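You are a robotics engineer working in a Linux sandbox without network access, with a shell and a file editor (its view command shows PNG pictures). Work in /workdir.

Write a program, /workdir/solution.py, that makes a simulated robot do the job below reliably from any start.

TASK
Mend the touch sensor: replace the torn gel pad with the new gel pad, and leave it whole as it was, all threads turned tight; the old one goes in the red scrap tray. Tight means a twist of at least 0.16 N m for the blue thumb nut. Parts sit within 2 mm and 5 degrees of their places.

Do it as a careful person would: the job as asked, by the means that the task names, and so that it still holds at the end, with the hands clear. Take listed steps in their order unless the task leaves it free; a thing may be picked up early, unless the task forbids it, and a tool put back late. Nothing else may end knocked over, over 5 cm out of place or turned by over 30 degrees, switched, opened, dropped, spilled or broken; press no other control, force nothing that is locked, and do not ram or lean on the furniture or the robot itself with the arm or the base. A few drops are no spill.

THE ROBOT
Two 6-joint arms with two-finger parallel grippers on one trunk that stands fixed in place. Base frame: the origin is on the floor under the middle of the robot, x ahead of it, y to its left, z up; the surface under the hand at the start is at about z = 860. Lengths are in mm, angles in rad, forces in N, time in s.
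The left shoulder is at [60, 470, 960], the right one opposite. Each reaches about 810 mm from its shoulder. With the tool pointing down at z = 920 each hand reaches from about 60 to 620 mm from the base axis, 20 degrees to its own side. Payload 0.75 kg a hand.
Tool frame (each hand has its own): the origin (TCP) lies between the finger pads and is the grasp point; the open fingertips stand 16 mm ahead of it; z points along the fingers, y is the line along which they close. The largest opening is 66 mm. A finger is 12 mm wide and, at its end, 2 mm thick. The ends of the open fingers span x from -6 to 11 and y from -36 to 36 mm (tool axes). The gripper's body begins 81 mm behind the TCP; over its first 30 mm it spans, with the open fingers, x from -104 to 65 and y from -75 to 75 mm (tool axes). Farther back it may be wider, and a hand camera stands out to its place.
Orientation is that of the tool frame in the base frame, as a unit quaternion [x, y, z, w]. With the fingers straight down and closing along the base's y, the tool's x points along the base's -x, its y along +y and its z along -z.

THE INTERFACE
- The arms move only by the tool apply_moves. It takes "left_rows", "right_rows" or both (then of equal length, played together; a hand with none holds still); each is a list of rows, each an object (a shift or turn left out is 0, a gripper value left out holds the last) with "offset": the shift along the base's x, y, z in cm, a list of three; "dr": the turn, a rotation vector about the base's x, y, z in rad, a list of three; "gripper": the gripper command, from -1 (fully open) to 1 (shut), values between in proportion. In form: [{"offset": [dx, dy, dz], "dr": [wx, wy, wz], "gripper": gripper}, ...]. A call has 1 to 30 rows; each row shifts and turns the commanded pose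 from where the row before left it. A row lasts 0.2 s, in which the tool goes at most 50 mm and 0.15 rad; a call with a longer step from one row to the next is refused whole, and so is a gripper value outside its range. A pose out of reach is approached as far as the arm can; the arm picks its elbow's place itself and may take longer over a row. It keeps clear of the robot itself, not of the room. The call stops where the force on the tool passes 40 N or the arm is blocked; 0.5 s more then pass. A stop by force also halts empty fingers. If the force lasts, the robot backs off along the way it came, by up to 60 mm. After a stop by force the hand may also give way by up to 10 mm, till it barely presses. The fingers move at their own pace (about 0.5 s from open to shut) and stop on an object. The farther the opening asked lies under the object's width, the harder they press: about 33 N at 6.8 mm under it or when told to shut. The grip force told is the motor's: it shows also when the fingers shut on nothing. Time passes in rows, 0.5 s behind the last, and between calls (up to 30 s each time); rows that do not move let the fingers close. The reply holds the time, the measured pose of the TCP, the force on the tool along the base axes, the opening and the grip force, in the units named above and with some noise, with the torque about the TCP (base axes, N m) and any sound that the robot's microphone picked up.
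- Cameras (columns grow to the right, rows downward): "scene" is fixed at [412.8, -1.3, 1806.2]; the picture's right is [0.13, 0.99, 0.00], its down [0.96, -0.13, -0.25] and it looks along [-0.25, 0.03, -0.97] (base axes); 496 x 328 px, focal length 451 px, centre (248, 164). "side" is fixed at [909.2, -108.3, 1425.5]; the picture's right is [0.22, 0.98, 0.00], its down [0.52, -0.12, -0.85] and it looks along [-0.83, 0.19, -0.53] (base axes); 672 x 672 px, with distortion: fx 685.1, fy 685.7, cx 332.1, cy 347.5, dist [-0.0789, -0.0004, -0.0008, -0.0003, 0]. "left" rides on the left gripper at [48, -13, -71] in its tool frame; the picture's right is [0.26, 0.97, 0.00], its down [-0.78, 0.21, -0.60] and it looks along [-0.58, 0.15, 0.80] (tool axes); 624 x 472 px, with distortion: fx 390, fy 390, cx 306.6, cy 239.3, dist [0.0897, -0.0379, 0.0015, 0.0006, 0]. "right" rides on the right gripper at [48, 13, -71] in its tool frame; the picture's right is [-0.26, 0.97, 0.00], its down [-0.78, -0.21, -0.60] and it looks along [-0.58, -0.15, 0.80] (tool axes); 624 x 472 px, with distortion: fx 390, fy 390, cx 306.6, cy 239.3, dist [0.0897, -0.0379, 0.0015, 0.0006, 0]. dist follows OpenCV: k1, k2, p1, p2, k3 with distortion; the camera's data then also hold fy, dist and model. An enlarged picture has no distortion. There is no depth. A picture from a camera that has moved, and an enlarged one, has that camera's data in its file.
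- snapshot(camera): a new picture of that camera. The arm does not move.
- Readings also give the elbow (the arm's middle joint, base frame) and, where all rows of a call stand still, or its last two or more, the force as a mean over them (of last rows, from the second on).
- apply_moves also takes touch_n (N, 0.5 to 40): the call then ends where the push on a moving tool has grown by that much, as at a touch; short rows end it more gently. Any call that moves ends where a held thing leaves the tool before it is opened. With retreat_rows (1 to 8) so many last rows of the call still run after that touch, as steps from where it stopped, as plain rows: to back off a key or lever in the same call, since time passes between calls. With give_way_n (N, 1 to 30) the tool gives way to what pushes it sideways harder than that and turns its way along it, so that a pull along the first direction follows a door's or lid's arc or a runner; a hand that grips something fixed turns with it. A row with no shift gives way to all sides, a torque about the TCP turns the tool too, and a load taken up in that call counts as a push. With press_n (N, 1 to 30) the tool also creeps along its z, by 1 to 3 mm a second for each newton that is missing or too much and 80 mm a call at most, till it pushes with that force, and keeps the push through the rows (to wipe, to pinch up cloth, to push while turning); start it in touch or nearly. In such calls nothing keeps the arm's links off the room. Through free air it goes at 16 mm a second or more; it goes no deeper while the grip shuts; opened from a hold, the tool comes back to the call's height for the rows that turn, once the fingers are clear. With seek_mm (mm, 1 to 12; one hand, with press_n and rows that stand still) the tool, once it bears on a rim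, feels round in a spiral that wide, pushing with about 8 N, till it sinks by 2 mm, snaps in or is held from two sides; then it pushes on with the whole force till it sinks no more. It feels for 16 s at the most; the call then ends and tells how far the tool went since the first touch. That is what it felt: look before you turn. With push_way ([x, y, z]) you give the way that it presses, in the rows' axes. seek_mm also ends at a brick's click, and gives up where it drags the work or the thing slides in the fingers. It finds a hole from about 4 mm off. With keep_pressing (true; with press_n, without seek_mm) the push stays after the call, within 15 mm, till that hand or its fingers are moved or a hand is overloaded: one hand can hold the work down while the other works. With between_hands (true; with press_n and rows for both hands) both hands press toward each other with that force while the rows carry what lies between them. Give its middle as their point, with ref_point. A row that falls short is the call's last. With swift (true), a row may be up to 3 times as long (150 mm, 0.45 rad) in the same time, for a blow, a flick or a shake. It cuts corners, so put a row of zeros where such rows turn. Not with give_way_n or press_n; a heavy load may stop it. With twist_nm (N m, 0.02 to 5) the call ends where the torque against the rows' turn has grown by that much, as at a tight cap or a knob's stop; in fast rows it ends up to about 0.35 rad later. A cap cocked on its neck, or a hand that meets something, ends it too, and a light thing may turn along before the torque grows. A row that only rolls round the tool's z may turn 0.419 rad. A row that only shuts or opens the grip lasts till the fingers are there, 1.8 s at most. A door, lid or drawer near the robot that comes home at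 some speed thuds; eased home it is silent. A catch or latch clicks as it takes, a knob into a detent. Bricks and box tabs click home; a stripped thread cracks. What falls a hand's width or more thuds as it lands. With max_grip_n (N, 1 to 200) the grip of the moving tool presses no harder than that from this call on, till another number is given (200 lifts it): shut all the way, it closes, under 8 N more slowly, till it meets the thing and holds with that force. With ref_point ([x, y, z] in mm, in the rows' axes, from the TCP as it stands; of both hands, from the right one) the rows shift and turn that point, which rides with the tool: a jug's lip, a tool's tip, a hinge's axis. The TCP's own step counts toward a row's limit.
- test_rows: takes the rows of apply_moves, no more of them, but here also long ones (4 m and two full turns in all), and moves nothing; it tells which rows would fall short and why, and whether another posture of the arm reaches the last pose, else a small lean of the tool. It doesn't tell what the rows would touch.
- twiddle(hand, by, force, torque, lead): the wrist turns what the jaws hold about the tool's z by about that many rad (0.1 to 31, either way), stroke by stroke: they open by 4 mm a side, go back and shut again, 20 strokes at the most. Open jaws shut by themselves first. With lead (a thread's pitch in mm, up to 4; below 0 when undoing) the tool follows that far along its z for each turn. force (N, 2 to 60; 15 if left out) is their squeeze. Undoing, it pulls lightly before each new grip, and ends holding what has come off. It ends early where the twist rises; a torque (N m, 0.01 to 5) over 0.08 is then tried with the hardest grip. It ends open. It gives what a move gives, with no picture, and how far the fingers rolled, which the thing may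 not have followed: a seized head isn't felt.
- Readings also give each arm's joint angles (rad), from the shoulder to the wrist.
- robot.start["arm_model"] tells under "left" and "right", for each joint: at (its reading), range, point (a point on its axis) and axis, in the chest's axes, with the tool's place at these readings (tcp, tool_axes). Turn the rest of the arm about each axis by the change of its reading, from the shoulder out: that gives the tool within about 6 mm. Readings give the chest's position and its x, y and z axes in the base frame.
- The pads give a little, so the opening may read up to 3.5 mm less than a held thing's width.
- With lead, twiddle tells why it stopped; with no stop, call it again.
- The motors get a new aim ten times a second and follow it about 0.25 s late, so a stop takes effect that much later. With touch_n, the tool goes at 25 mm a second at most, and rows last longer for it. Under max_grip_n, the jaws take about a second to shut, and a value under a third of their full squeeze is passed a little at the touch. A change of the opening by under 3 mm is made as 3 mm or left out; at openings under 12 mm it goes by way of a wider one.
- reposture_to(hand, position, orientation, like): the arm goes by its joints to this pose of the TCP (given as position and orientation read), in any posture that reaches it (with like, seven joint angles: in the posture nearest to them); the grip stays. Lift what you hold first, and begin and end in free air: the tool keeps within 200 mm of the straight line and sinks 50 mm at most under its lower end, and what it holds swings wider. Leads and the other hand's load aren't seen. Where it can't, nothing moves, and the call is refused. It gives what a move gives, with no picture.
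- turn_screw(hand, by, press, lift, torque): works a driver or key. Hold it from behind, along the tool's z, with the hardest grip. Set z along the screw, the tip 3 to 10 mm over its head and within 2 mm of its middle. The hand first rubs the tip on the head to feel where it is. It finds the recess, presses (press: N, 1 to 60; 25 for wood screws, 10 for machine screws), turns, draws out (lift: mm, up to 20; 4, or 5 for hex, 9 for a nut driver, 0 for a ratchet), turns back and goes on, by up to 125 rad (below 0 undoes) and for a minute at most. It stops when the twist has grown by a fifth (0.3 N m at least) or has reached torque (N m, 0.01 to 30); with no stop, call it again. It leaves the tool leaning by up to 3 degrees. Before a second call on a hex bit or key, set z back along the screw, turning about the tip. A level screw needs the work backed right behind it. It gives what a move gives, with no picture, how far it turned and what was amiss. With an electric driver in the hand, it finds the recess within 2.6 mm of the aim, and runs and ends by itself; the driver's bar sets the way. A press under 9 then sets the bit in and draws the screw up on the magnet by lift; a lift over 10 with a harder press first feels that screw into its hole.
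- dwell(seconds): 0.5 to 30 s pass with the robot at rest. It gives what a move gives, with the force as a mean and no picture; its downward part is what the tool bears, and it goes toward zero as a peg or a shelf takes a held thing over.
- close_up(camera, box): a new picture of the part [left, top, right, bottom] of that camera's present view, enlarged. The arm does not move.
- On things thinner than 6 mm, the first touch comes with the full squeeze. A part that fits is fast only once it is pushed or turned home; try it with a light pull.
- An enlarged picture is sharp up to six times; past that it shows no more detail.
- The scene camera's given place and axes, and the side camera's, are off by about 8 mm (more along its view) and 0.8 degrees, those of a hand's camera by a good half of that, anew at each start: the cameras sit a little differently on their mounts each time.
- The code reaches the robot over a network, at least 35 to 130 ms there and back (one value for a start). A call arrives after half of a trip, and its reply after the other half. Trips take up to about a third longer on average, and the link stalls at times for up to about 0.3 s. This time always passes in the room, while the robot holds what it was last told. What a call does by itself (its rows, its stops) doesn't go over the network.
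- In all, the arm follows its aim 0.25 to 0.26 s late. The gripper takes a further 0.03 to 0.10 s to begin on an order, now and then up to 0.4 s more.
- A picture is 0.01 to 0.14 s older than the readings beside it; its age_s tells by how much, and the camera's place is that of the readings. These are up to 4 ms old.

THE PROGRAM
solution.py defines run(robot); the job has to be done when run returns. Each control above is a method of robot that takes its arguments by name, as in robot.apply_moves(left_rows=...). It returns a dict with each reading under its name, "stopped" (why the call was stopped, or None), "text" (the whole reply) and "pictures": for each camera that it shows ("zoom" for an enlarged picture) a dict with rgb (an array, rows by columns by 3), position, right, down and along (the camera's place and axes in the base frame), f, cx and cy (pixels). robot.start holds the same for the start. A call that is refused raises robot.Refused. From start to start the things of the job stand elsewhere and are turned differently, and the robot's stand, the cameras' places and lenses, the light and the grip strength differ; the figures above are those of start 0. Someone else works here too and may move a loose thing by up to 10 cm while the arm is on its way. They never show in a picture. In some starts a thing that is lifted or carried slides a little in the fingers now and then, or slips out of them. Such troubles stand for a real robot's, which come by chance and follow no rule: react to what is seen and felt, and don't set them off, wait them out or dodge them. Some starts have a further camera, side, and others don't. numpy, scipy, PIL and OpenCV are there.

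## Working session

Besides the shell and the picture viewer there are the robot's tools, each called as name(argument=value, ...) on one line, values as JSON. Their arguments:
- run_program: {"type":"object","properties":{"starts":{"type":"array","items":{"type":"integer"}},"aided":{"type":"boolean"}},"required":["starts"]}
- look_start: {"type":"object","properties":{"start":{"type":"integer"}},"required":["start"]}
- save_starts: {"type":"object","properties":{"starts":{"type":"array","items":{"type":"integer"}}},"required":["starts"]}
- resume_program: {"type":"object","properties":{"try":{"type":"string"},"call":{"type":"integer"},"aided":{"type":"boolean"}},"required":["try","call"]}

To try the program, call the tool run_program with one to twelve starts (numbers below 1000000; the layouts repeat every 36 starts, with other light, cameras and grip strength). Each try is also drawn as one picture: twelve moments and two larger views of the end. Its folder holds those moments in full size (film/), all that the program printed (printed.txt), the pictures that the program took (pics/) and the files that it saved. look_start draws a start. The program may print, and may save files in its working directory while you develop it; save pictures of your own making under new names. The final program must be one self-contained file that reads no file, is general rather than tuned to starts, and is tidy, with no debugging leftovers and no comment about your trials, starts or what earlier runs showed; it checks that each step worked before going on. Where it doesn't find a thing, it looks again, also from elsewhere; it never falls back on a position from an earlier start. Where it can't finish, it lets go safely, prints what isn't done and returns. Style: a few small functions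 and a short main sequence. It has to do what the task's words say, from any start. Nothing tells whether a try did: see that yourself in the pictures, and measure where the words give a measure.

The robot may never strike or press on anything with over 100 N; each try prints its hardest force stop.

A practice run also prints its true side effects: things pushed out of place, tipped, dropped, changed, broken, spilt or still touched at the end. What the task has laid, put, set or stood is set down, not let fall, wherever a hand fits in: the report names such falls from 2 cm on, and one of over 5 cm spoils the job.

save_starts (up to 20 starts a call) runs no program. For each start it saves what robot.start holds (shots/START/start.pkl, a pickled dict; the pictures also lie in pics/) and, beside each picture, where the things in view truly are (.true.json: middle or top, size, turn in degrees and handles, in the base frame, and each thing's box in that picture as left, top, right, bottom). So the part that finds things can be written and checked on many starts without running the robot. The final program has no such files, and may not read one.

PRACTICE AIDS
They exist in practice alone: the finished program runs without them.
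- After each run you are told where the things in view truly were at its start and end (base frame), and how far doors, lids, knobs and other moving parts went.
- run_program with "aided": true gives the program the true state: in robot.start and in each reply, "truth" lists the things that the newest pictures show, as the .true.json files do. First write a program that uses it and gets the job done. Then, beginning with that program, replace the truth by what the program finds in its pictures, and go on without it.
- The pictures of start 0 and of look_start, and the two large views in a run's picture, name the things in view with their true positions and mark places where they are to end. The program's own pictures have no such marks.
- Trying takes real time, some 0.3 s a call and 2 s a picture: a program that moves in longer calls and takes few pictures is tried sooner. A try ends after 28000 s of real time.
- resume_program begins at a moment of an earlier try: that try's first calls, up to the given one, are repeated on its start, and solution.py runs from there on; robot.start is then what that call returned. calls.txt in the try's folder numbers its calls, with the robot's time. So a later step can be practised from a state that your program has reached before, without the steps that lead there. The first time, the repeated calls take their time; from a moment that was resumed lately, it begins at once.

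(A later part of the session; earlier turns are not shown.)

run_program(starts=[206,208,210,211,212,213,214,215,222,224,230,233])

```text
start 206: the program ran to its end; ended at 912 s after 724 calls; force stops 0; side effects: none; picture: runs/038_start206/film.png
truly, at the start (base frame, mm): sensor body middle [321.0, 216.0, 900.0], turned -86.0 degrees; gel pad middle [328.0, 365.0, 873.0], turned -30.0 degrees; bezel middle [321.0, 216.0, 930.0], turned -86.0 degrees; blue thumb nut middle [317.0, 259.0, 940.0], turned -86.0 degrees; blue thumb nut middle [324.0, 173.0, 940.0], turned -86.0 degrees; torn gel pad middle [321.0, 216.0, 923.0], turned -86.0 degrees; red scrap tray top [344.0, 40.0, 864.0], turned 36.0 degrees; spray trigger middle [493.0, -562.0, 1060.0], turned to -0.0 degrees (shut 0.0, open 17.0); spray head middle [493.0, -586.0, 988.0], turned -90.0 degrees; spray bottle middle [493.0, -600.0, 959.0], turned -90.0 degrees; ink pad middle [540.0, 340.0, 866.0], turned -94.0 degrees; rubber stamp middle [540.0, 200.0, 899.0], turned -82.0 degrees; scrap tray middle [344.0, 40.0, 873.0], turned 36.0 degrees; stapler arm middle [551.0, 530.0, 901.0], turned to -0.0 degrees (shut 0.0, open 9.0)
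truly, at the end (base frame, mm): sensor body middle [323.0, 225.0, 900.0], turned -80.0 degrees; gel pad middle [323.0, 226.0, 923.0], turned -81.0 degrees; bezel middle [324.0, 225.0, 930.0], turned -81.0 degrees; blue thumb nut middle [316.0, 268.0, 940.0], turned -95.0 degrees; blue thumb nut middle [331.0, 183.0, 940.0], turned -130.0 degrees; torn gel pad middle [341.0, 42.0, 877.0], turned -58.0 degrees; red scrap tray top [344.0, 40.0, 864.0], turned 36.0 degrees; spray trigger middle [493.0, -562.0, 1060.0], turned to -0.0 degrees (shut 0.0, open 17.0); spray head middle [493.0, -586.0, 988.0], turned -90.0 degrees; spray bottle middle [493.0, -600.0, 959.0], turned -90.0 degrees; stapler arm middle [551.0, 530.0, 901.0], turned to -0.0 degrees (shut 0.0, open 9.0); ink pad middle [540.0, 340.0, 866.0], turned -94.0 degrees; stapler middle [550.0, 530.0, 876.0], turned -15.0 degrees
truly, parts that move: spray trigger turns from 0 (shut) to 17 (open) degrees: -0 at the start, -0 to -0 on the way, -0 at the end; stapler arm turns from 0 (shut) to 9 (open) degrees: -0 at the start, -0 to -0 on the way, -0 at the end; kitchen scale tare button slides from 0 (shut) to 2 (open) mm: -0 at the start, -0 to -0 on the way, -0 at the end
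The sensor is mended.

start 208: the program ran to its end; ended at 959 s after 738 calls; force stops 0; side effects: none; picture: runs/038_start208/film.png
truly, at the start (base frame, mm): sensor body middle [296.0, -25.0, 900.0], turned -82.0 degrees; gel pad middle [333.0, 239.0, 873.0], turned -75.0 degrees; bezel middle [296.0, -25.0, 930.0], turned -82.0 degrees; blue thumb nut middle [290.0, 17.0, 940.0], turned -82.0 degrees; blue thumb nut middle [302.0, -68.0, 940.0], turned -82.0 degrees; torn gel pad middle [296.0, -25.0, 923.0], turned -82.0 degrees; red scrap tray top [338.0, -198.0, 864.0], turned 100.0 degrees; scrap tray middle [338.0, -198.0, 873.0], turned 100.0 degrees; rubber stamp middle [540.0, 50.0, 899.0], turned -82.0 degrees; kitchen scale tare button middle [507.0, -192.0, 879.0], slid to -0.0 (shut 0.0, open 2.0); ink pad middle [540.0, 190.0, 866.0], turned -94.0 degrees; kitchen scale middle [595.0, -140.0, 869.0], turned -92.0 degrees; stapler arm middle [551.0, 380.0, 901.0], turned to -0.0 degrees (shut 0.0, open 9.0)
truly, at the end (base frame, mm): sensor body middle [283.0, -36.0, 900.0], turned -73.0 degrees; gel pad middle [283.0, -36.0, 923.0], turned -74.0 degrees; bezel middle [283.0, -36.0, 930.0], turned -73.0 degrees; blue thumb nut middle [271.0, 6.0, 940.0], turned -36.0 degrees; blue thumb nut middle [296.0, -77.0, 940.0], turned -12.0 degrees; torn gel pad middle [338.0, -197.0, 877.0], turned -134.0 degrees; red scrap tray top [338.0, -198.0, 864.0], turned 100.0 degrees; spray head middle [493.0, -736.0, 988.0], turned -90.0 degrees; scrap tray middle [338.0, -198.0, 873.0], turned 100.0 degrees; stapler arm middle [551.0, 380.0, 901.0], turned to -0.0 degrees (shut 0.0, open 9.0); spray bottle middle [493.0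, -750.0, 959.0], turned -90.0 degrees; stapler middle [550.0, 380.0, 876.0], turned -15.0 degrees; notepad middle [600.0, -370.0, 864.0], turned -87.0 degrees; kitchen scale tare button middle [507.0, -192.0, 879.0], slid to -0.0 (shut 0.0, open 2.0)
truly, parts that move: kitchen scale tare button slides from 0 (shut) to 2 (open) mm: -0 at the start, -0 to -0 on the way, -0 at the end; stapler arm turns from 0 (shut) to 9 (open) degrees: -0 at the start, -0 to -0 on the way, -0 at the end; spray trigger turns from 0 (shut) to 17 (open) degrees: -0 at the start, -0 to -0 on the way, -0 at the end
The sensor is mended.

start 210: the program ran to its end; ended at 896 s after 718 calls; force stops 0; side effects: none; picture: runs/038_start210/film.png
truly, at the start (base frame, mm): sensor body middle [383.0, 174.0, 900.0], turned -45.0 degrees; gel pad middle [319.0, 359.0, 873.0], turned -107.0 degrees; bezel middle [383.0, 174.0, 930.0], turned -45.0 degrees; blue thumb nut middle [353.0, 205.0, 940.0], turned -45.0 degrees; blue thumb nut middle [413.0, 143.0, 940.0], turned -45.0 degrees; torn gel pad middle [383.0, 174.0, 923.0], turned -45.0 degrees; red scrap tray top [284.0, -13.0, 864.0], turned -91.0 degrees; spray head middle [493.0, -536.0, 988.0], turned -90.0 degrees; spray trigger middle [493.0, -512.0, 1060.0], turned to -0.0 degrees (shut 0.0, open 17.0); spray bottle middle [493.0, -550.0, 959.0], turned -90.0 degrees; rubber stamp middle [540.0, 250.0, 899.0], turned -82.0 degrees; ink pad middle [540.0, 390.0, 866.0], turned -94.0 degrees; scrap tray middle [284.0, -13.0, 873.0], turned -91.0 degrees; kitchen scale tare button middle [507.0, 8.0, 879.0], slid to -0.0 (shut 0.0, open 2.0); stapler arm middle [551.0, 580.0, 901.0], turned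 to -0.0 degrees (shut 0.0, open 9.0)
truly, at the end (base frame, mm): sensor body middle [377.0, 178.0, 900.0], turned -42.0 degrees; gel pad middle [378.0, 178.0, 923.0], turned -42.0 degrees; bezel middle [378.0, 178.0, 930.0], turned -42.0 degrees; blue thumb nut middle [345.0, 207.0, 940.0], turned -63.0 degrees; blue thumb nut middle [409.0, 149.0, 940.0], turned -32.0 degrees; torn gel pad middle [284.0, -12.0, 877.0], turned -63.0 degrees; red scrap tray top [284.0, -13.0, 864.0], turned -91.0 degrees; spray trigger middle [493.0, -512.0, 1060.0], turned to -0.0 degrees (shut 0.0, open 17.0); spray head middle [493.0, -536.0, 988.0], turned -90.0 degrees; spray bottle middle [493.0, -550.0, 959.0], turned -90.0 degrees; stapler arm middle [551.0, 580.0, 901.0], turned to -0.0 degrees (shut 0.0, open 9.0); ink pad middle [540.0, 390.0, 866.0], turned -94.0 degrees; stapler middle [550.0, 580.0, 876.0], turned -15.0 degrees; rubber stamp middle [540.0, 250.0, 899.0], turned -82.0 degrees
truly, parts that move: spray trigger turns from 0 (shut) to 17 (open) degrees: -0 at the start, -0 to -0 on the way, -0 at the end; kitchen scale tare button slides from 0 (shut) to 2 (open) mm: -0 at the start, -0 to -0 on the way, -0 at the end; stapler arm turns from 0 (shut) to 9 (open) degrees: -0 at the start, -0 to -0 on the way, -0 at the end
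The sensor is mended.

start 211: the program ran to its end; ended at 992 s after 746 calls; force stops 0; side effects: none; picture: runs/038_start211/film.png
truly, at the start (base frame, mm): sensor body middle [305.0, 140.0, 900.0], turned -138.0 degrees; gel pad middle [445.0, 285.0, 873.0], turned 53.0 degrees; bezel middle [305.0, 140.0, 930.0], turned -138.0 degrees; blue thumb nut middle [337.0, 169.0, 940.0], turned -138.0 degrees; blue thumb nut middle [273.0, 112.0, 940.0], turned -138.0 degrees; torn gel pad middle [305.0, 140.0, 923.0], turned -138.0 degrees; red scrap tray top [349.0, -62.0, 864.0], turned -106.0 degrees; spray trigger middle [493.0, -562.0, 1060.0], turned to -0.0 degrees (shut 0.0, open 17.0); spray head middle [493.0, -586.0, 988.0], turned -90.0 degrees; spray bottle middle [493.0, -600.0, 959.0], turned -90.0 degrees; ink pad middle [540.0, 340.0, 866.0], turned -94.0 degrees; rubber stamp middle [540.0, 200.0, 899.0], turned -82.0 degrees; stapler arm middle [551.0, 530.0, 901.0], turned to -0.0 degrees (shut 0.0, open 9.0)
truly, at the end (base frame, mm): sensor body middle [299.0, 145.0, 900.0], turned -137.0 degrees; gel pad middle [299.0, 145.0, 923.0], turned 43.0 degrees; bezel middle [300.0, 144.0, 930.0], turned -138.0 degrees; blue thumb nut middle [331.0, 175.0, 940.0], turned -164.0 degrees; blue thumb nut middle [268.0, 116.0, 940.0], turned 177.0 degrees; torn gel pad middle [344.0, -63.0, 877.0], turned -57.0 degrees; red scrap tray top [349.0, -62.0, 864.0], turned -106.0 degrees; spray trigger middle [493.0, -562.0, 1060.0], turned to -0.0 degrees (shut 0.0, open 17.0); spray head middle [493.0, -586.0, 988.0], turned -90.0 degrees; spray bottle middle [493.0, -600.0, 959.0], turned -90.0 degrees; stapler arm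 middle [551.0, 530.0, 901.0], turned to -0.0 degrees (shut 0.0, open 9.0); stapler middle [550.0, 530.0, 876.0], turned -15.0 degrees; ink pad middle [540.0, 340.0, 866.0], turned -94.0 degrees
truly, parts that move: spray trigger turns from 0 (shut) to 17 (open) degrees: -0 at the start, -0 to -0 on the way, -0 at the end; stapler arm turns from 0 (shut) to 9 (open) degrees: -0 at the start, -0 to -0 on the way, -0 at the end; kitchen scale tare button slides from 0 (shut) to 2 (open) mm: -0 at the start, -0 to -0 on the way, -0 at the end; second drawer cabinet drawer slides from 0 (shut) to 395 (open) mm: 0 at the start, 0 to 0 on the way, 0 at the end
The sensor is mended.

start 212: the program ran to its end; ended at 971 s after 734 calls; force stops 0; side effects: none; picture: runs/038_start212/film.png
truly, at the start (base frame, mm): sensor body middle [398.0, 180.0, 900.0], turned -104.0 degrees; gel pad middle [270.0, 226.0, 873.0], turned 81.0 degrees; bezel middle [398.0, 180.0, 930.0], turned -104.0 degrees; blue thumb nut middle [409.0, 222.0, 940.0], turned -104.0 degrees; blue thumb nut middle [387.0, 139.0, 940.0], turned -104.0 degrees; torn gel pad middle [398.0, 180.0, 923.0], turned -104.0 degrees; red scrap tray top [383.0, 24.0, 864.0], turned -120.0 degrees; spray head middle [493.0, -536.0, 988.0], turned -90.0 degrees; spray trigger middle [493.0, -512.0, 1060.0], turned to -0.0 degrees (shut 0.0, open 17.0); spray bottle middle [493.0, -550.0, 959.0], turned -90.0 degrees; rubber stamp middle [540.0, 250.0, 899.0], turned -82.0 degrees; ink pad middle [540.0, 390.0, 866.0], turned -94.0 degrees; scrap tray middle [383.0, 24.0, 873.0], turned -120.0 degrees; kitchen scale tare button middle [507.0, 8.0, 879.0], slid to -0.0 (shut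 0.0, open 2.0); kitchen scale middle [595.0, 60.0, 869.0], turned -92.0 degrees; stapler arm middle [551.0, 580.0, 901.0], turned to -0.0 degrees (shut 0.0, open 9.0)
truly, at the end (base frame, mm): sensor body middle [390.0, 185.0, 900.0], turned -102.0 degrees; gel pad middle [390.0, 185.0, 923.0], turned 78.0 degrees; bezel middle [389.0, 185.0, 930.0], turned -102.0 degrees; blue thumb nut middle [399.0, 227.0, 940.0], turned -90.0 degrees; blue thumb nut middle [381.0, 143.0, 940.0], turned -102.0 degrees; torn gel pad middle [381.0, 24.0, 877.0], turned -55.0 degrees; red scrap tray top [383.0, 24.0, 864.0], turned -120.0 degrees; spray trigger middle [493.0, -512.0, 1060.0], turned to -0.0 degrees (shut 0.0, open 17.0); spray head middle [493.0, -536.0, 988.0], turned -90.0 degrees; spray bottle middle [493.0, -550.0, 959.0], turned -90.0 degrees; stapler arm middle [551.0, 580.0, 901.0], turned to -0.0 degrees (shut 0.0, open 9.0); ink pad middle [540.0, 390.0, 866.0], turned -94.0 degrees; stapler middle [550.0, 580.0, 876.0], turned -15.0 degrees; rubber stamp middle [540.0, 250.0, 899.0], turned -82.0 degrees
truly, parts that move: spray trigger turns from 0 (shut) to 17 (open) degrees: -0 at the start, -0 to -0 on the way, -0 at the end; kitchen scale tare button slides from 0 (shut) to 2 (open) mm: -0 at the start, -0 to -0 on the way, -0 at the end; stapler arm turns from 0 (shut) to 9 (open) degrees: -0 at the start, -0 to -0 on the way, -0 at the end
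The sensor is mended.

start 213: the program ran to its end; ended at 966 s after 765 calls; force stops 0; side effects: none; picture: runs/038_start213/film.png
truly, at the start (base frame, mm): sensor body middle [363.0, 176.0, 900.0], turned -84.0 degrees; gel pad middle [419.0, 356.0, 873.0], turned 94.0 degrees; bezel middle [363.0, 176.0, 930.0], turned -84.0 degrees; blue thumb nut middle [359.0, 219.0, 940.0], turned -84.0 degrees; blue thumb nut middle [368.0, 133.0, 940.0], turned -84.0 degrees; torn gel pad middle [363.0, 176.0, 923.0], turned -84.0 degrees; red scrap tray top [355.0, -39.0, 864.0], turned -92.0 degrees; scrap tray middle [355.0, -39.0, 873.0], turned -92.0 degrees; ink pad middle [590.0, 390.0, 866.0], turned -94.0 degrees; rubber stamp middle [590.0, 250.0, 899.0], turned -82.0 degrees; kitchen scale tare button middle [557.0, 8.0, 879.0], slid to -0.0 (shut 0.0, open 2.0); stapler arm middle [601.0, 580.0, 901.0], turned to -0.0 degrees (shut 0.0, open 9.0); stapler middle [600.0, 580.0, 876.0], turned -15.0 degrees; kitchen scale middle [645.0, 60.0, 869.0], turned -92.0 degrees; mug middle [750.0, 430.0, 907.0], turned 110.0 degrees; pen pot middle [745.0, 260.0, 909.0], turned -90.0 degrees
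truly, at the end (base frame, mm): sensor body middle [364.0, 184.0, 900.0], turned -80.0 degrees; gel pad middle [365.0, 184.0, 923.0], turned 100.0 degrees; bezel middle [365.0, 185.0, 930.0], turned -80.0 degrees; blue thumb nut middle [357.0, 226.0, 940.0], turned -88.0 degrees; blue thumb nut middle [372.0, 142.0, 940.0], turned -125.0 degrees; torn gel pad middle [353.0, -36.0, 877.0], turned -61.0 degrees; red scrap tray top [355.0, -39.0, 864.0], turned -92.0 degrees; spray trigger middle [543.0, -512.0, 1060.0], turned to -0.0 degrees (shut 0.0, open 17.0); spray head middle [543.0, -536.0, 988.0], turned -90.0 degrees; spray bottle middle [543.0, -550.0, 959.0], turned -90.0 degrees; stapler arm middle [601.0, 580.0, 901.0], turned to -0.0 degrees (shut 0.0, open 9.0); ink pad middle [590.0, 390.0, 866.0], turned -94.0 degrees
truly, parts that move: kitchen scale tare button slides from 0 (shut) to 2 (open) mm: -0 at the start, -0 to -0 on the way, -0 at the end; stapler arm turns from 0 (shut) to 9 (open) degrees: -0 at the start, -0 to -0 on the way, -0 at the end; spray trigger turns from 0 (shut) to 17 (open) degrees: -0 at the start, -0 to -0 on the way, -0 at the end
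The sensor is mended.

start 214: the program ran to its end; ended at 999 s after 757 calls; force stops 0; side effects: none; picture: runs/038_start214/film.png
truly, at the start (base frame, mm): sensor body middle [313.0, 227.0, 900.0], turned -114.0 degrees; gel pad middle [427.0, -46.0, 873.0], turned -49.0 degrees; bezel middle [313.0, 227.0, 930.0], turned -114.0 degrees; blue thumb nut middle [331.0, 266.0, 940.0], turned -114.0 degrees; blue thumb nut middle [295.0, 188.0, 940.0], turned -114.0 degrees; torn gel pad middle [313.0, 227.0, 923.0], turned -114.0 degrees; red scrap tray top [311.0, -14.0, 864.0], turned 74.0 degrees; spray trigger middle [493.0, -612.0, 1060.0], turned to -0.0 degrees (shut 0.0, open 17.0); spray head middle [493.0, -636.0, 988.0], turned -90.0 degrees; stapler arm middle [551.0, 480.0, 901.0], turned to -0.0 degrees (shut 0.0, open 9.0); spray bottle middle [493.0, -650.0, 959.0], turned -90.0 degrees; stapler middle [550.0, 480.0, 876.0], turned -15.0 degrees; ink pad middle [540.0, 290.0, 866.0], turned -94.0 degrees; rubber stamp middle [540.0, 150.0, 899.0], turned -82.0 degrees; mug middle [700.0, 330.0, 907.0], turned 110.0 degrees
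truly, at the end (base frame, mm): sensor body middle [305.0, 231.0, 900.0], turned -120.0 degrees; gel pad middle [305.0, 231.0, 923.0], turned -120.0 degrees; bezel middle [305.0, 230.0, 930.0], turned -120.0 degrees; blue thumb nut middle [326.0, 268.0, 940.0], turned -156.0 degrees; blue thumb nut middle [283.0, 194.0, 940.0], turned -169.0 degrees; torn gel pad middle [306.0, -9.0, 877.0], turned -61.0 degrees; red scrap tray top [311.0, -14.0, 864.0], turned 74.0 degrees; spray trigger middle [493.0, -612.0, 1060.0], turned to -0.0 degrees (shut 0.0, open 17.0); spray head middle [493.0, -636.0, 988.0], turned -90.0 degrees; spray bottle middle [493.0, -650.0, 959.0], turned -90.0 degrees; stapler arm middle [551.0, 480.0, 901.0], turned to -0.0 degrees (shut 0.0, open 9.0); stapler middle [550.0, 480.0, 876.0], turned -15.0 degrees; ink pad middle [540.0, 290.0, 866.0], turned -94.0 degrees
truly, parts that move: spray trigger turns from 0 (shut) to 17 (open) degrees: -0 at the start, -0 to -0 on the way, -0 at the end; stapler arm turns from 0 (shut) to 9 (open) degrees: -0 at the start, -0 to -0 on the way, -0 at the end; kitchen scale tare button slides from 0 (shut) to 2 (open) mm: -0 at the start, -0 to -0 on the way, -0 at the end
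The sensor is mended.

start 215: the program ran to its end; ended at 978 s after 756 calls; force stops 0; side effects: none; picture: runs/038_start215/film.png
truly, at the start (base frame, mm): sensor body middle [402.0, 199.0, 900.0], turned -101.0 degrees; gel pad middle [277.0, 296.0, 873.0], turned 130.0 degrees; bezel middle [402.0, 199.0, 930.0], turned -101.0 degrees; blue thumb nut middle [410.0, 241.0, 940.0], turned -101.0 degrees; blue thumb nut middle [394.0, 157.0, 940.0], turned -101.0 degrees; torn gel pad middle [402.0, 199.0, 923.0], turned -101.0 degrees; red scrap tray top [344.0, -54.0, 864.0], turned -78.0 degrees; spray head middle [493.0, -536.0, 988.0], turned -90.0 degrees; spray trigger middle [493.0, -512.0, 1060.0], turned to -0.0 degrees (shut 0.0, open 17.0); spray bottle middle [493.0, -550.0, 959.0], turned -90.0 degrees; rubber stamp middle [540.0, 250.0, 899.0], turned -82.0 degrees; ink pad middle [540.0, 390.0, 866.0], turned -94.0 degrees
truly, at the end (base frame, mm): sensor body middle [400.0, 202.0, 900.0], turned -100.0 degrees; gel pad middle [401.0, 202.0, 923.0], turned 80.0 degrees; bezel middle [401.0, 202.0, 930.0], turned -100.0 degrees; blue thumb nut middle [408.0, 244.0, 940.0], turned 10.0 degrees; blue thumb nut middle [392.0, 160.0, 940.0], turned -135.0 degrees; torn gel pad middle [346.0, -53.0, 877.0], turned -60.0 degrees; red scrap tray top [344.0, -54.0, 864.0], turned -78.0 degrees; spray trigger middle [493.0, -512.0, 1060.0], turned to -0.0 degrees (shut 0.0, open 17.0); spray head middle [493.0, -536.0, 988.0], turned -90.0 degrees; spray bottle middle [493.0, -550.0, 959.0], turned -90.0 degrees; stapler arm middle [551.0, 580.0, 901.0], turned to -0.0 degrees (shut 0.0, open 9.0); ink pad middle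 [540.0, 390.0, 866.0], turned -94.0 degrees; stapler middle [550.0, 580.0, 876.0], turned -15.0 degrees; rubber stamp middle [540.0, 250.0, 899.0], turned -82.0 degrees
truly, parts that move: spray trigger turns from 0 (shut) to 17 (open) degrees: -0 at the start, -0 to -0 on the way, -0 at the end; stapler arm turns from 0 (shut) to 9 (open) degrees: -0 at the start, -0 to -0 on the way, -0 at the end; kitchen scale tare button slides from 0 (shut) to 2 (open) mm: -0 at the start, -0 to -0 on the way, -0 at the end
The sensor is mended.

start 222: the program ran to its end; ended at 1085 s after 816 calls; force stops 0; side effects: none; picture: runs/038_start222/film.png
truly, at the start (base frame, mm): sensor body middle [390.0, -42.0, 900.0], turned -67.0 degrees; gel pad middle [431.0, 174.0, 873.0], turned -23.0 degrees; bezel middle [390.0, -42.0, 930.0], turned -67.0 degrees; blue thumb nut middle [373.0, -2.0, 940.0], turned -67.0 degrees; blue thumb nut middle [406.0, -82.0, 940.0], turned -67.0 degrees; torn gel pad middle [390.0, -42.0, 923.0], turned -67.0 degrees; red scrap tray top [449.0, -205.0, 864.0], turned -67.0 degrees; scrap tray middle [449.0, -205.0, 873.0], turned -67.0 degrees; kitchen scale tare button middle [557.0, -192.0, 879.0], slid to -0.0 (shut 0.0, open 2.0); kitchen scale middle [645.0, -140.0, 869.0], turned -92.0 degrees; rubber stamp middle [590.0, 50.0, 899.0], turned -82.0 degrees; ink pad middle [590.0, 190.0, 866.0], turned -94.0 degrees; notepad middle [650.0, -370.0, 864.0], turned -87.0 degrees
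truly, at the end (base frame, mm): sensor body middle [371.0, -67.0, 900.0], turned -76.0 degrees; gel pad middle [371.0, -67.0, 923.0], turned -77.0 degrees; bezel middle [372.0, -67.0, 930.0], turned -76.0 degrees; blue thumb nut middle [361.0, -25.0, 940.0], turned -149.0 degrees; blue thumb nut middle [381.0, -108.0, 940.0], turned -135.0 degrees; torn gel pad middle [449.0, -205.0, 877.0], turned -144.0 degrees; red scrap tray top [449.0, -205.0, 864.0], turned -67.0 degrees; scrap tray middle [449.0, -205.0, 873.0], turned -67.0 degrees; stapler arm middle [601.0, 380.0, 901.0], turned to -0.0 degrees (shut 0.0, open 9.0); spray bottle middle [543.0, -750.0, 959.0], turned -90.0 degrees
truly, parts that move: kitchen scale tare button slides from 0 (shut) to 2 (open) mm: -0 at the start, -0 to -0 on the way, -0 at the end; stapler arm turns from 0 (shut) to 9 (open) degrees: -0 at the start, -0 to -0 on the way, -0 at the end; top drawer cabinet drawer slides from 0 (shut) to 395 (open) mm: 0 at the start, 0 to 0 on the way, 0 at the end
The sensor is mended.

start 224: the program ran to its end; ended at 1128 s after 854 calls; force stops 0; side effects: none; picture: runs/038_start224/film.png
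truly, at the start (base frame, mm): sensor body middle [394.0, -60.0, 900.0], turned -60.0 degrees; gel pad middle [413.0, 140.0, 873.0], turned 1.0 degrees; bezel middle [394.0, -60.0, 930.0], turned -60.0 degrees; blue thumb nut middle [373.0, -22.0, 940.0], turned -60.0 degrees; blue thumb nut middle [416.0, -97.0, 940.0], turned -60.0 degrees; torn gel pad middle [394.0, -60.0, 923.0], turned -60.0 degrees; red scrap tray top [373.0, -229.0, 864.0], turned 13.0 degrees; scrap tray middle [373.0, -229.0, 873.0], turned 13.0 degrees; kitchen scale tare button middle [557.0, -292.0, 879.0], slid to -0.0 (shut 0.0, open 2.0); rubber stamp middle [590.0, -50.0, 899.0], turned -82.0 degrees; ink pad middle [590.0, 90.0, 866.0], turned -94.0 degrees; kitchen scale middle [645.0, -240.0, 869.0], turned -92.0 degrees; stapler arm middle [601.0, 280.0, 901.0], turned to -0.0 degrees (shut 0.0, open 9.0)
truly, at the end (base frame, mm): sensor body middle [381.0, -79.0, 900.0], turned -58.0 degrees; gel pad middle [381.0, -78.0, 923.0], turned 121.0 degrees; bezel middle [382.0, -79.0, 930.0], turned -58.0 degrees; blue thumb nut middle [358.0, -42.0, 940.0], turned -139.0 degrees; blue thumb nut middle [404.0, -116.0, 940.0], turned 153.0 degrees; torn gel pad middle [374.0, -233.0, 877.0], turned -146.0 degrees; red scrap tray top [373.0, -229.0, 864.0], turned 13.0 degrees; scrap tray middle [373.0, -229.0, 873.0], turned 13.0 degrees; kitchen scale tare button middle [557.0, -292.0, 879.0], slid to -0.0 (shut 0.0, open 2.0)
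truly, parts that move: kitchen scale tare button slides from 0 (shut) to 2 (open) mm: -0 at the start, -0 to -0 on the way, -0 at the end; stapler arm turns from 0 (shut) to 9 (open) degrees: -0 at the start, -0 to -0 on the way, -0 at the end; spray trigger turns from 0 (shut) to 17 (open) degrees: -0 at the start, -0 to -0 on the way, -0 at the end
Trouble: the nut has slid in the fingers
The sensor is mended.

start 230: the program ran to its end; ended at 1146 s after 912 calls; force stops 0; side effects: none; picture: runs/038_start230/film.png
truly, at the start (base frame, mm): sensor body middle [408.0, -62.0, 900.0], turned -109.0 degrees; gel pad middle [437.0, 70.0, 873.0], turned -79.0 degrees; bezel middle [408.0, -62.0, 930.0], turned -109.0 degrees; blue thumb nut middle [422.0, -22.0, 940.0], turned -109.0 degrees; blue thumb nut middle [393.0, -103.0, 940.0], turned -109.0 degrees; torn gel pad middle [408.0, -62.0, 923.0], turned -109.0 degrees; red scrap tray top [431.0, -269.0, 864.0], turned -105.0 degrees; scrap tray middle [431.0, -269.0, 873.0], turned -105.0 degrees; kitchen scale tare button middle [607.0, -192.0, 879.0], slid to -0.0 (shut 0.0, open 2.0); rubber stamp middle [640.0, 50.0, 899.0], turned -82.0 degrees; kitchen scale middle [695.0, -140.0, 869.0], turned -92.0 degrees; ink pad middle [640.0, 190.0, 866.0], turned -94.0 degrees
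truly, at the end (base frame, mm): sensor body middle [389.0, -92.0, 900.0], turned -104.0 degrees; gel pad middle [390.0, -93.0, 923.0], turned -104.0 degrees; bezel middle [390.0, -93.0, 930.0], turned -104.0 degrees; blue thumb nut middle [400.0, -50.0, 940.0], turned -94.0 degrees; blue thumb nut middle [379.0, -134.0, 940.0], turned -58.0 degrees; torn gel pad middle [433.0, -268.0, 877.0], turned -149.0 degrees; red scrap tray top [434.0, -268.0, 864.0], turned -105.0 degrees; scrap tray middle [434.0, -268.0, 873.0], turned -105.0 degrees
truly, parts that move: kitchen scale tare button slides from 0 (shut) to 2 (open) mm: -0 at the start, -0 to -0 on the way, -0 at the end; stapler arm turns from 0 (shut) to 9 (open) degrees: -0 at the start, -0 to -0 on the way, -0 at the end
Trouble: the nut has slid in the fingers
The sensor is mended.

start 233: the program ran to its end; ended at 1045 s after 825 calls; force stops 0; side effects: none; picture: runs/038_start233/film.png
truly, at the start (base frame, mm): sensor body middle [385.0, 52.0, 900.0], turned -39.0 degrees; gel pad middle [414.0, 178.0, 873.0], turned -47.0 degrees; bezel middle [385.0, 52.0, 930.0], turned -39.0 degrees; blue thumb nut middle [351.0, 79.0, 940.0], turned -39.0 degrees; blue thumb nut middle [418.0, 25.0, 940.0], turned -39.0 degrees; torn gel pad middle [385.0, 52.0, 923.0], turned -39.0 degrees; red scrap tray top [384.0, -201.0, 864.0], turned -91.0 degrees; scrap tray middle [384.0, -201.0, 873.0], turned -91.0 degrees; kitchen scale tare button middle [507.0, -142.0, 879.0], slid to -0.0 (shut 0.0, open 2.0); rubber stamp middle [540.0, 100.0, 899.0], turned -82.0 degrees; ink pad middle [540.0, 240.0, 866.0], turned -94.0 degrees; kitchen scale middle [595.0, -90.0,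 869.0], turned -92.0 degrees; stapler arm middle [551.0, 430.0, 901.0], turned to -0.0 degrees (shut 0.0, open 9.0); stapler middle [550.0, 430.0, 876.0], turned -15.0 degrees
truly, at the end (base frame, mm): sensor body middle [339.0, 61.0, 900.0], turned -46.0 degrees; gel pad middle [338.0, 61.0, 923.0], turned -47.0 degrees; bezel middle [338.0, 62.0, 930.0], turned -47.0 degrees; blue thumb nut middle [309.0, 92.0, 940.0], turned 25.0 degrees; blue thumb nut middle [368.0, 30.0, 940.0], turned -7.0 degrees; torn gel pad middle [384.0, -201.0, 877.0], turned -138.0 degrees; red scrap tray top [384.0, -201.0, 864.0], turned -91.0 degrees; spray head middle [493.0, -686.0, 988.0], turned -90.0 degrees; stapler arm middle [551.0, 430.0, 901.0], turned to -0.0 degrees (shut 0.0, open 9.0); spray bottle middle [493.0, -700.0, 959.0], turned -90.0 degrees; scrap tray middle [384.0, -201.0, 873.0], turned -91.0 degrees; stapler middle [550.0, 430.0, 876.0], turned -15.0 degrees
truly, parts that move: kitchen scale tare button slides from 0 (shut) to 2 (open) mm: -0 at the start, -0 to -0 on the way, -0 at the end; stapler arm turns from 0 (shut) to 9 (open) degrees: -0 at the start, -0 to -0 on the way, -0 at the end; top drawer cabinet drawer slides from 0 (shut) to 395 (open) mm: 0 at the start, 0 to 0 on the way, 0 at the end
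The sensor is mended.
```

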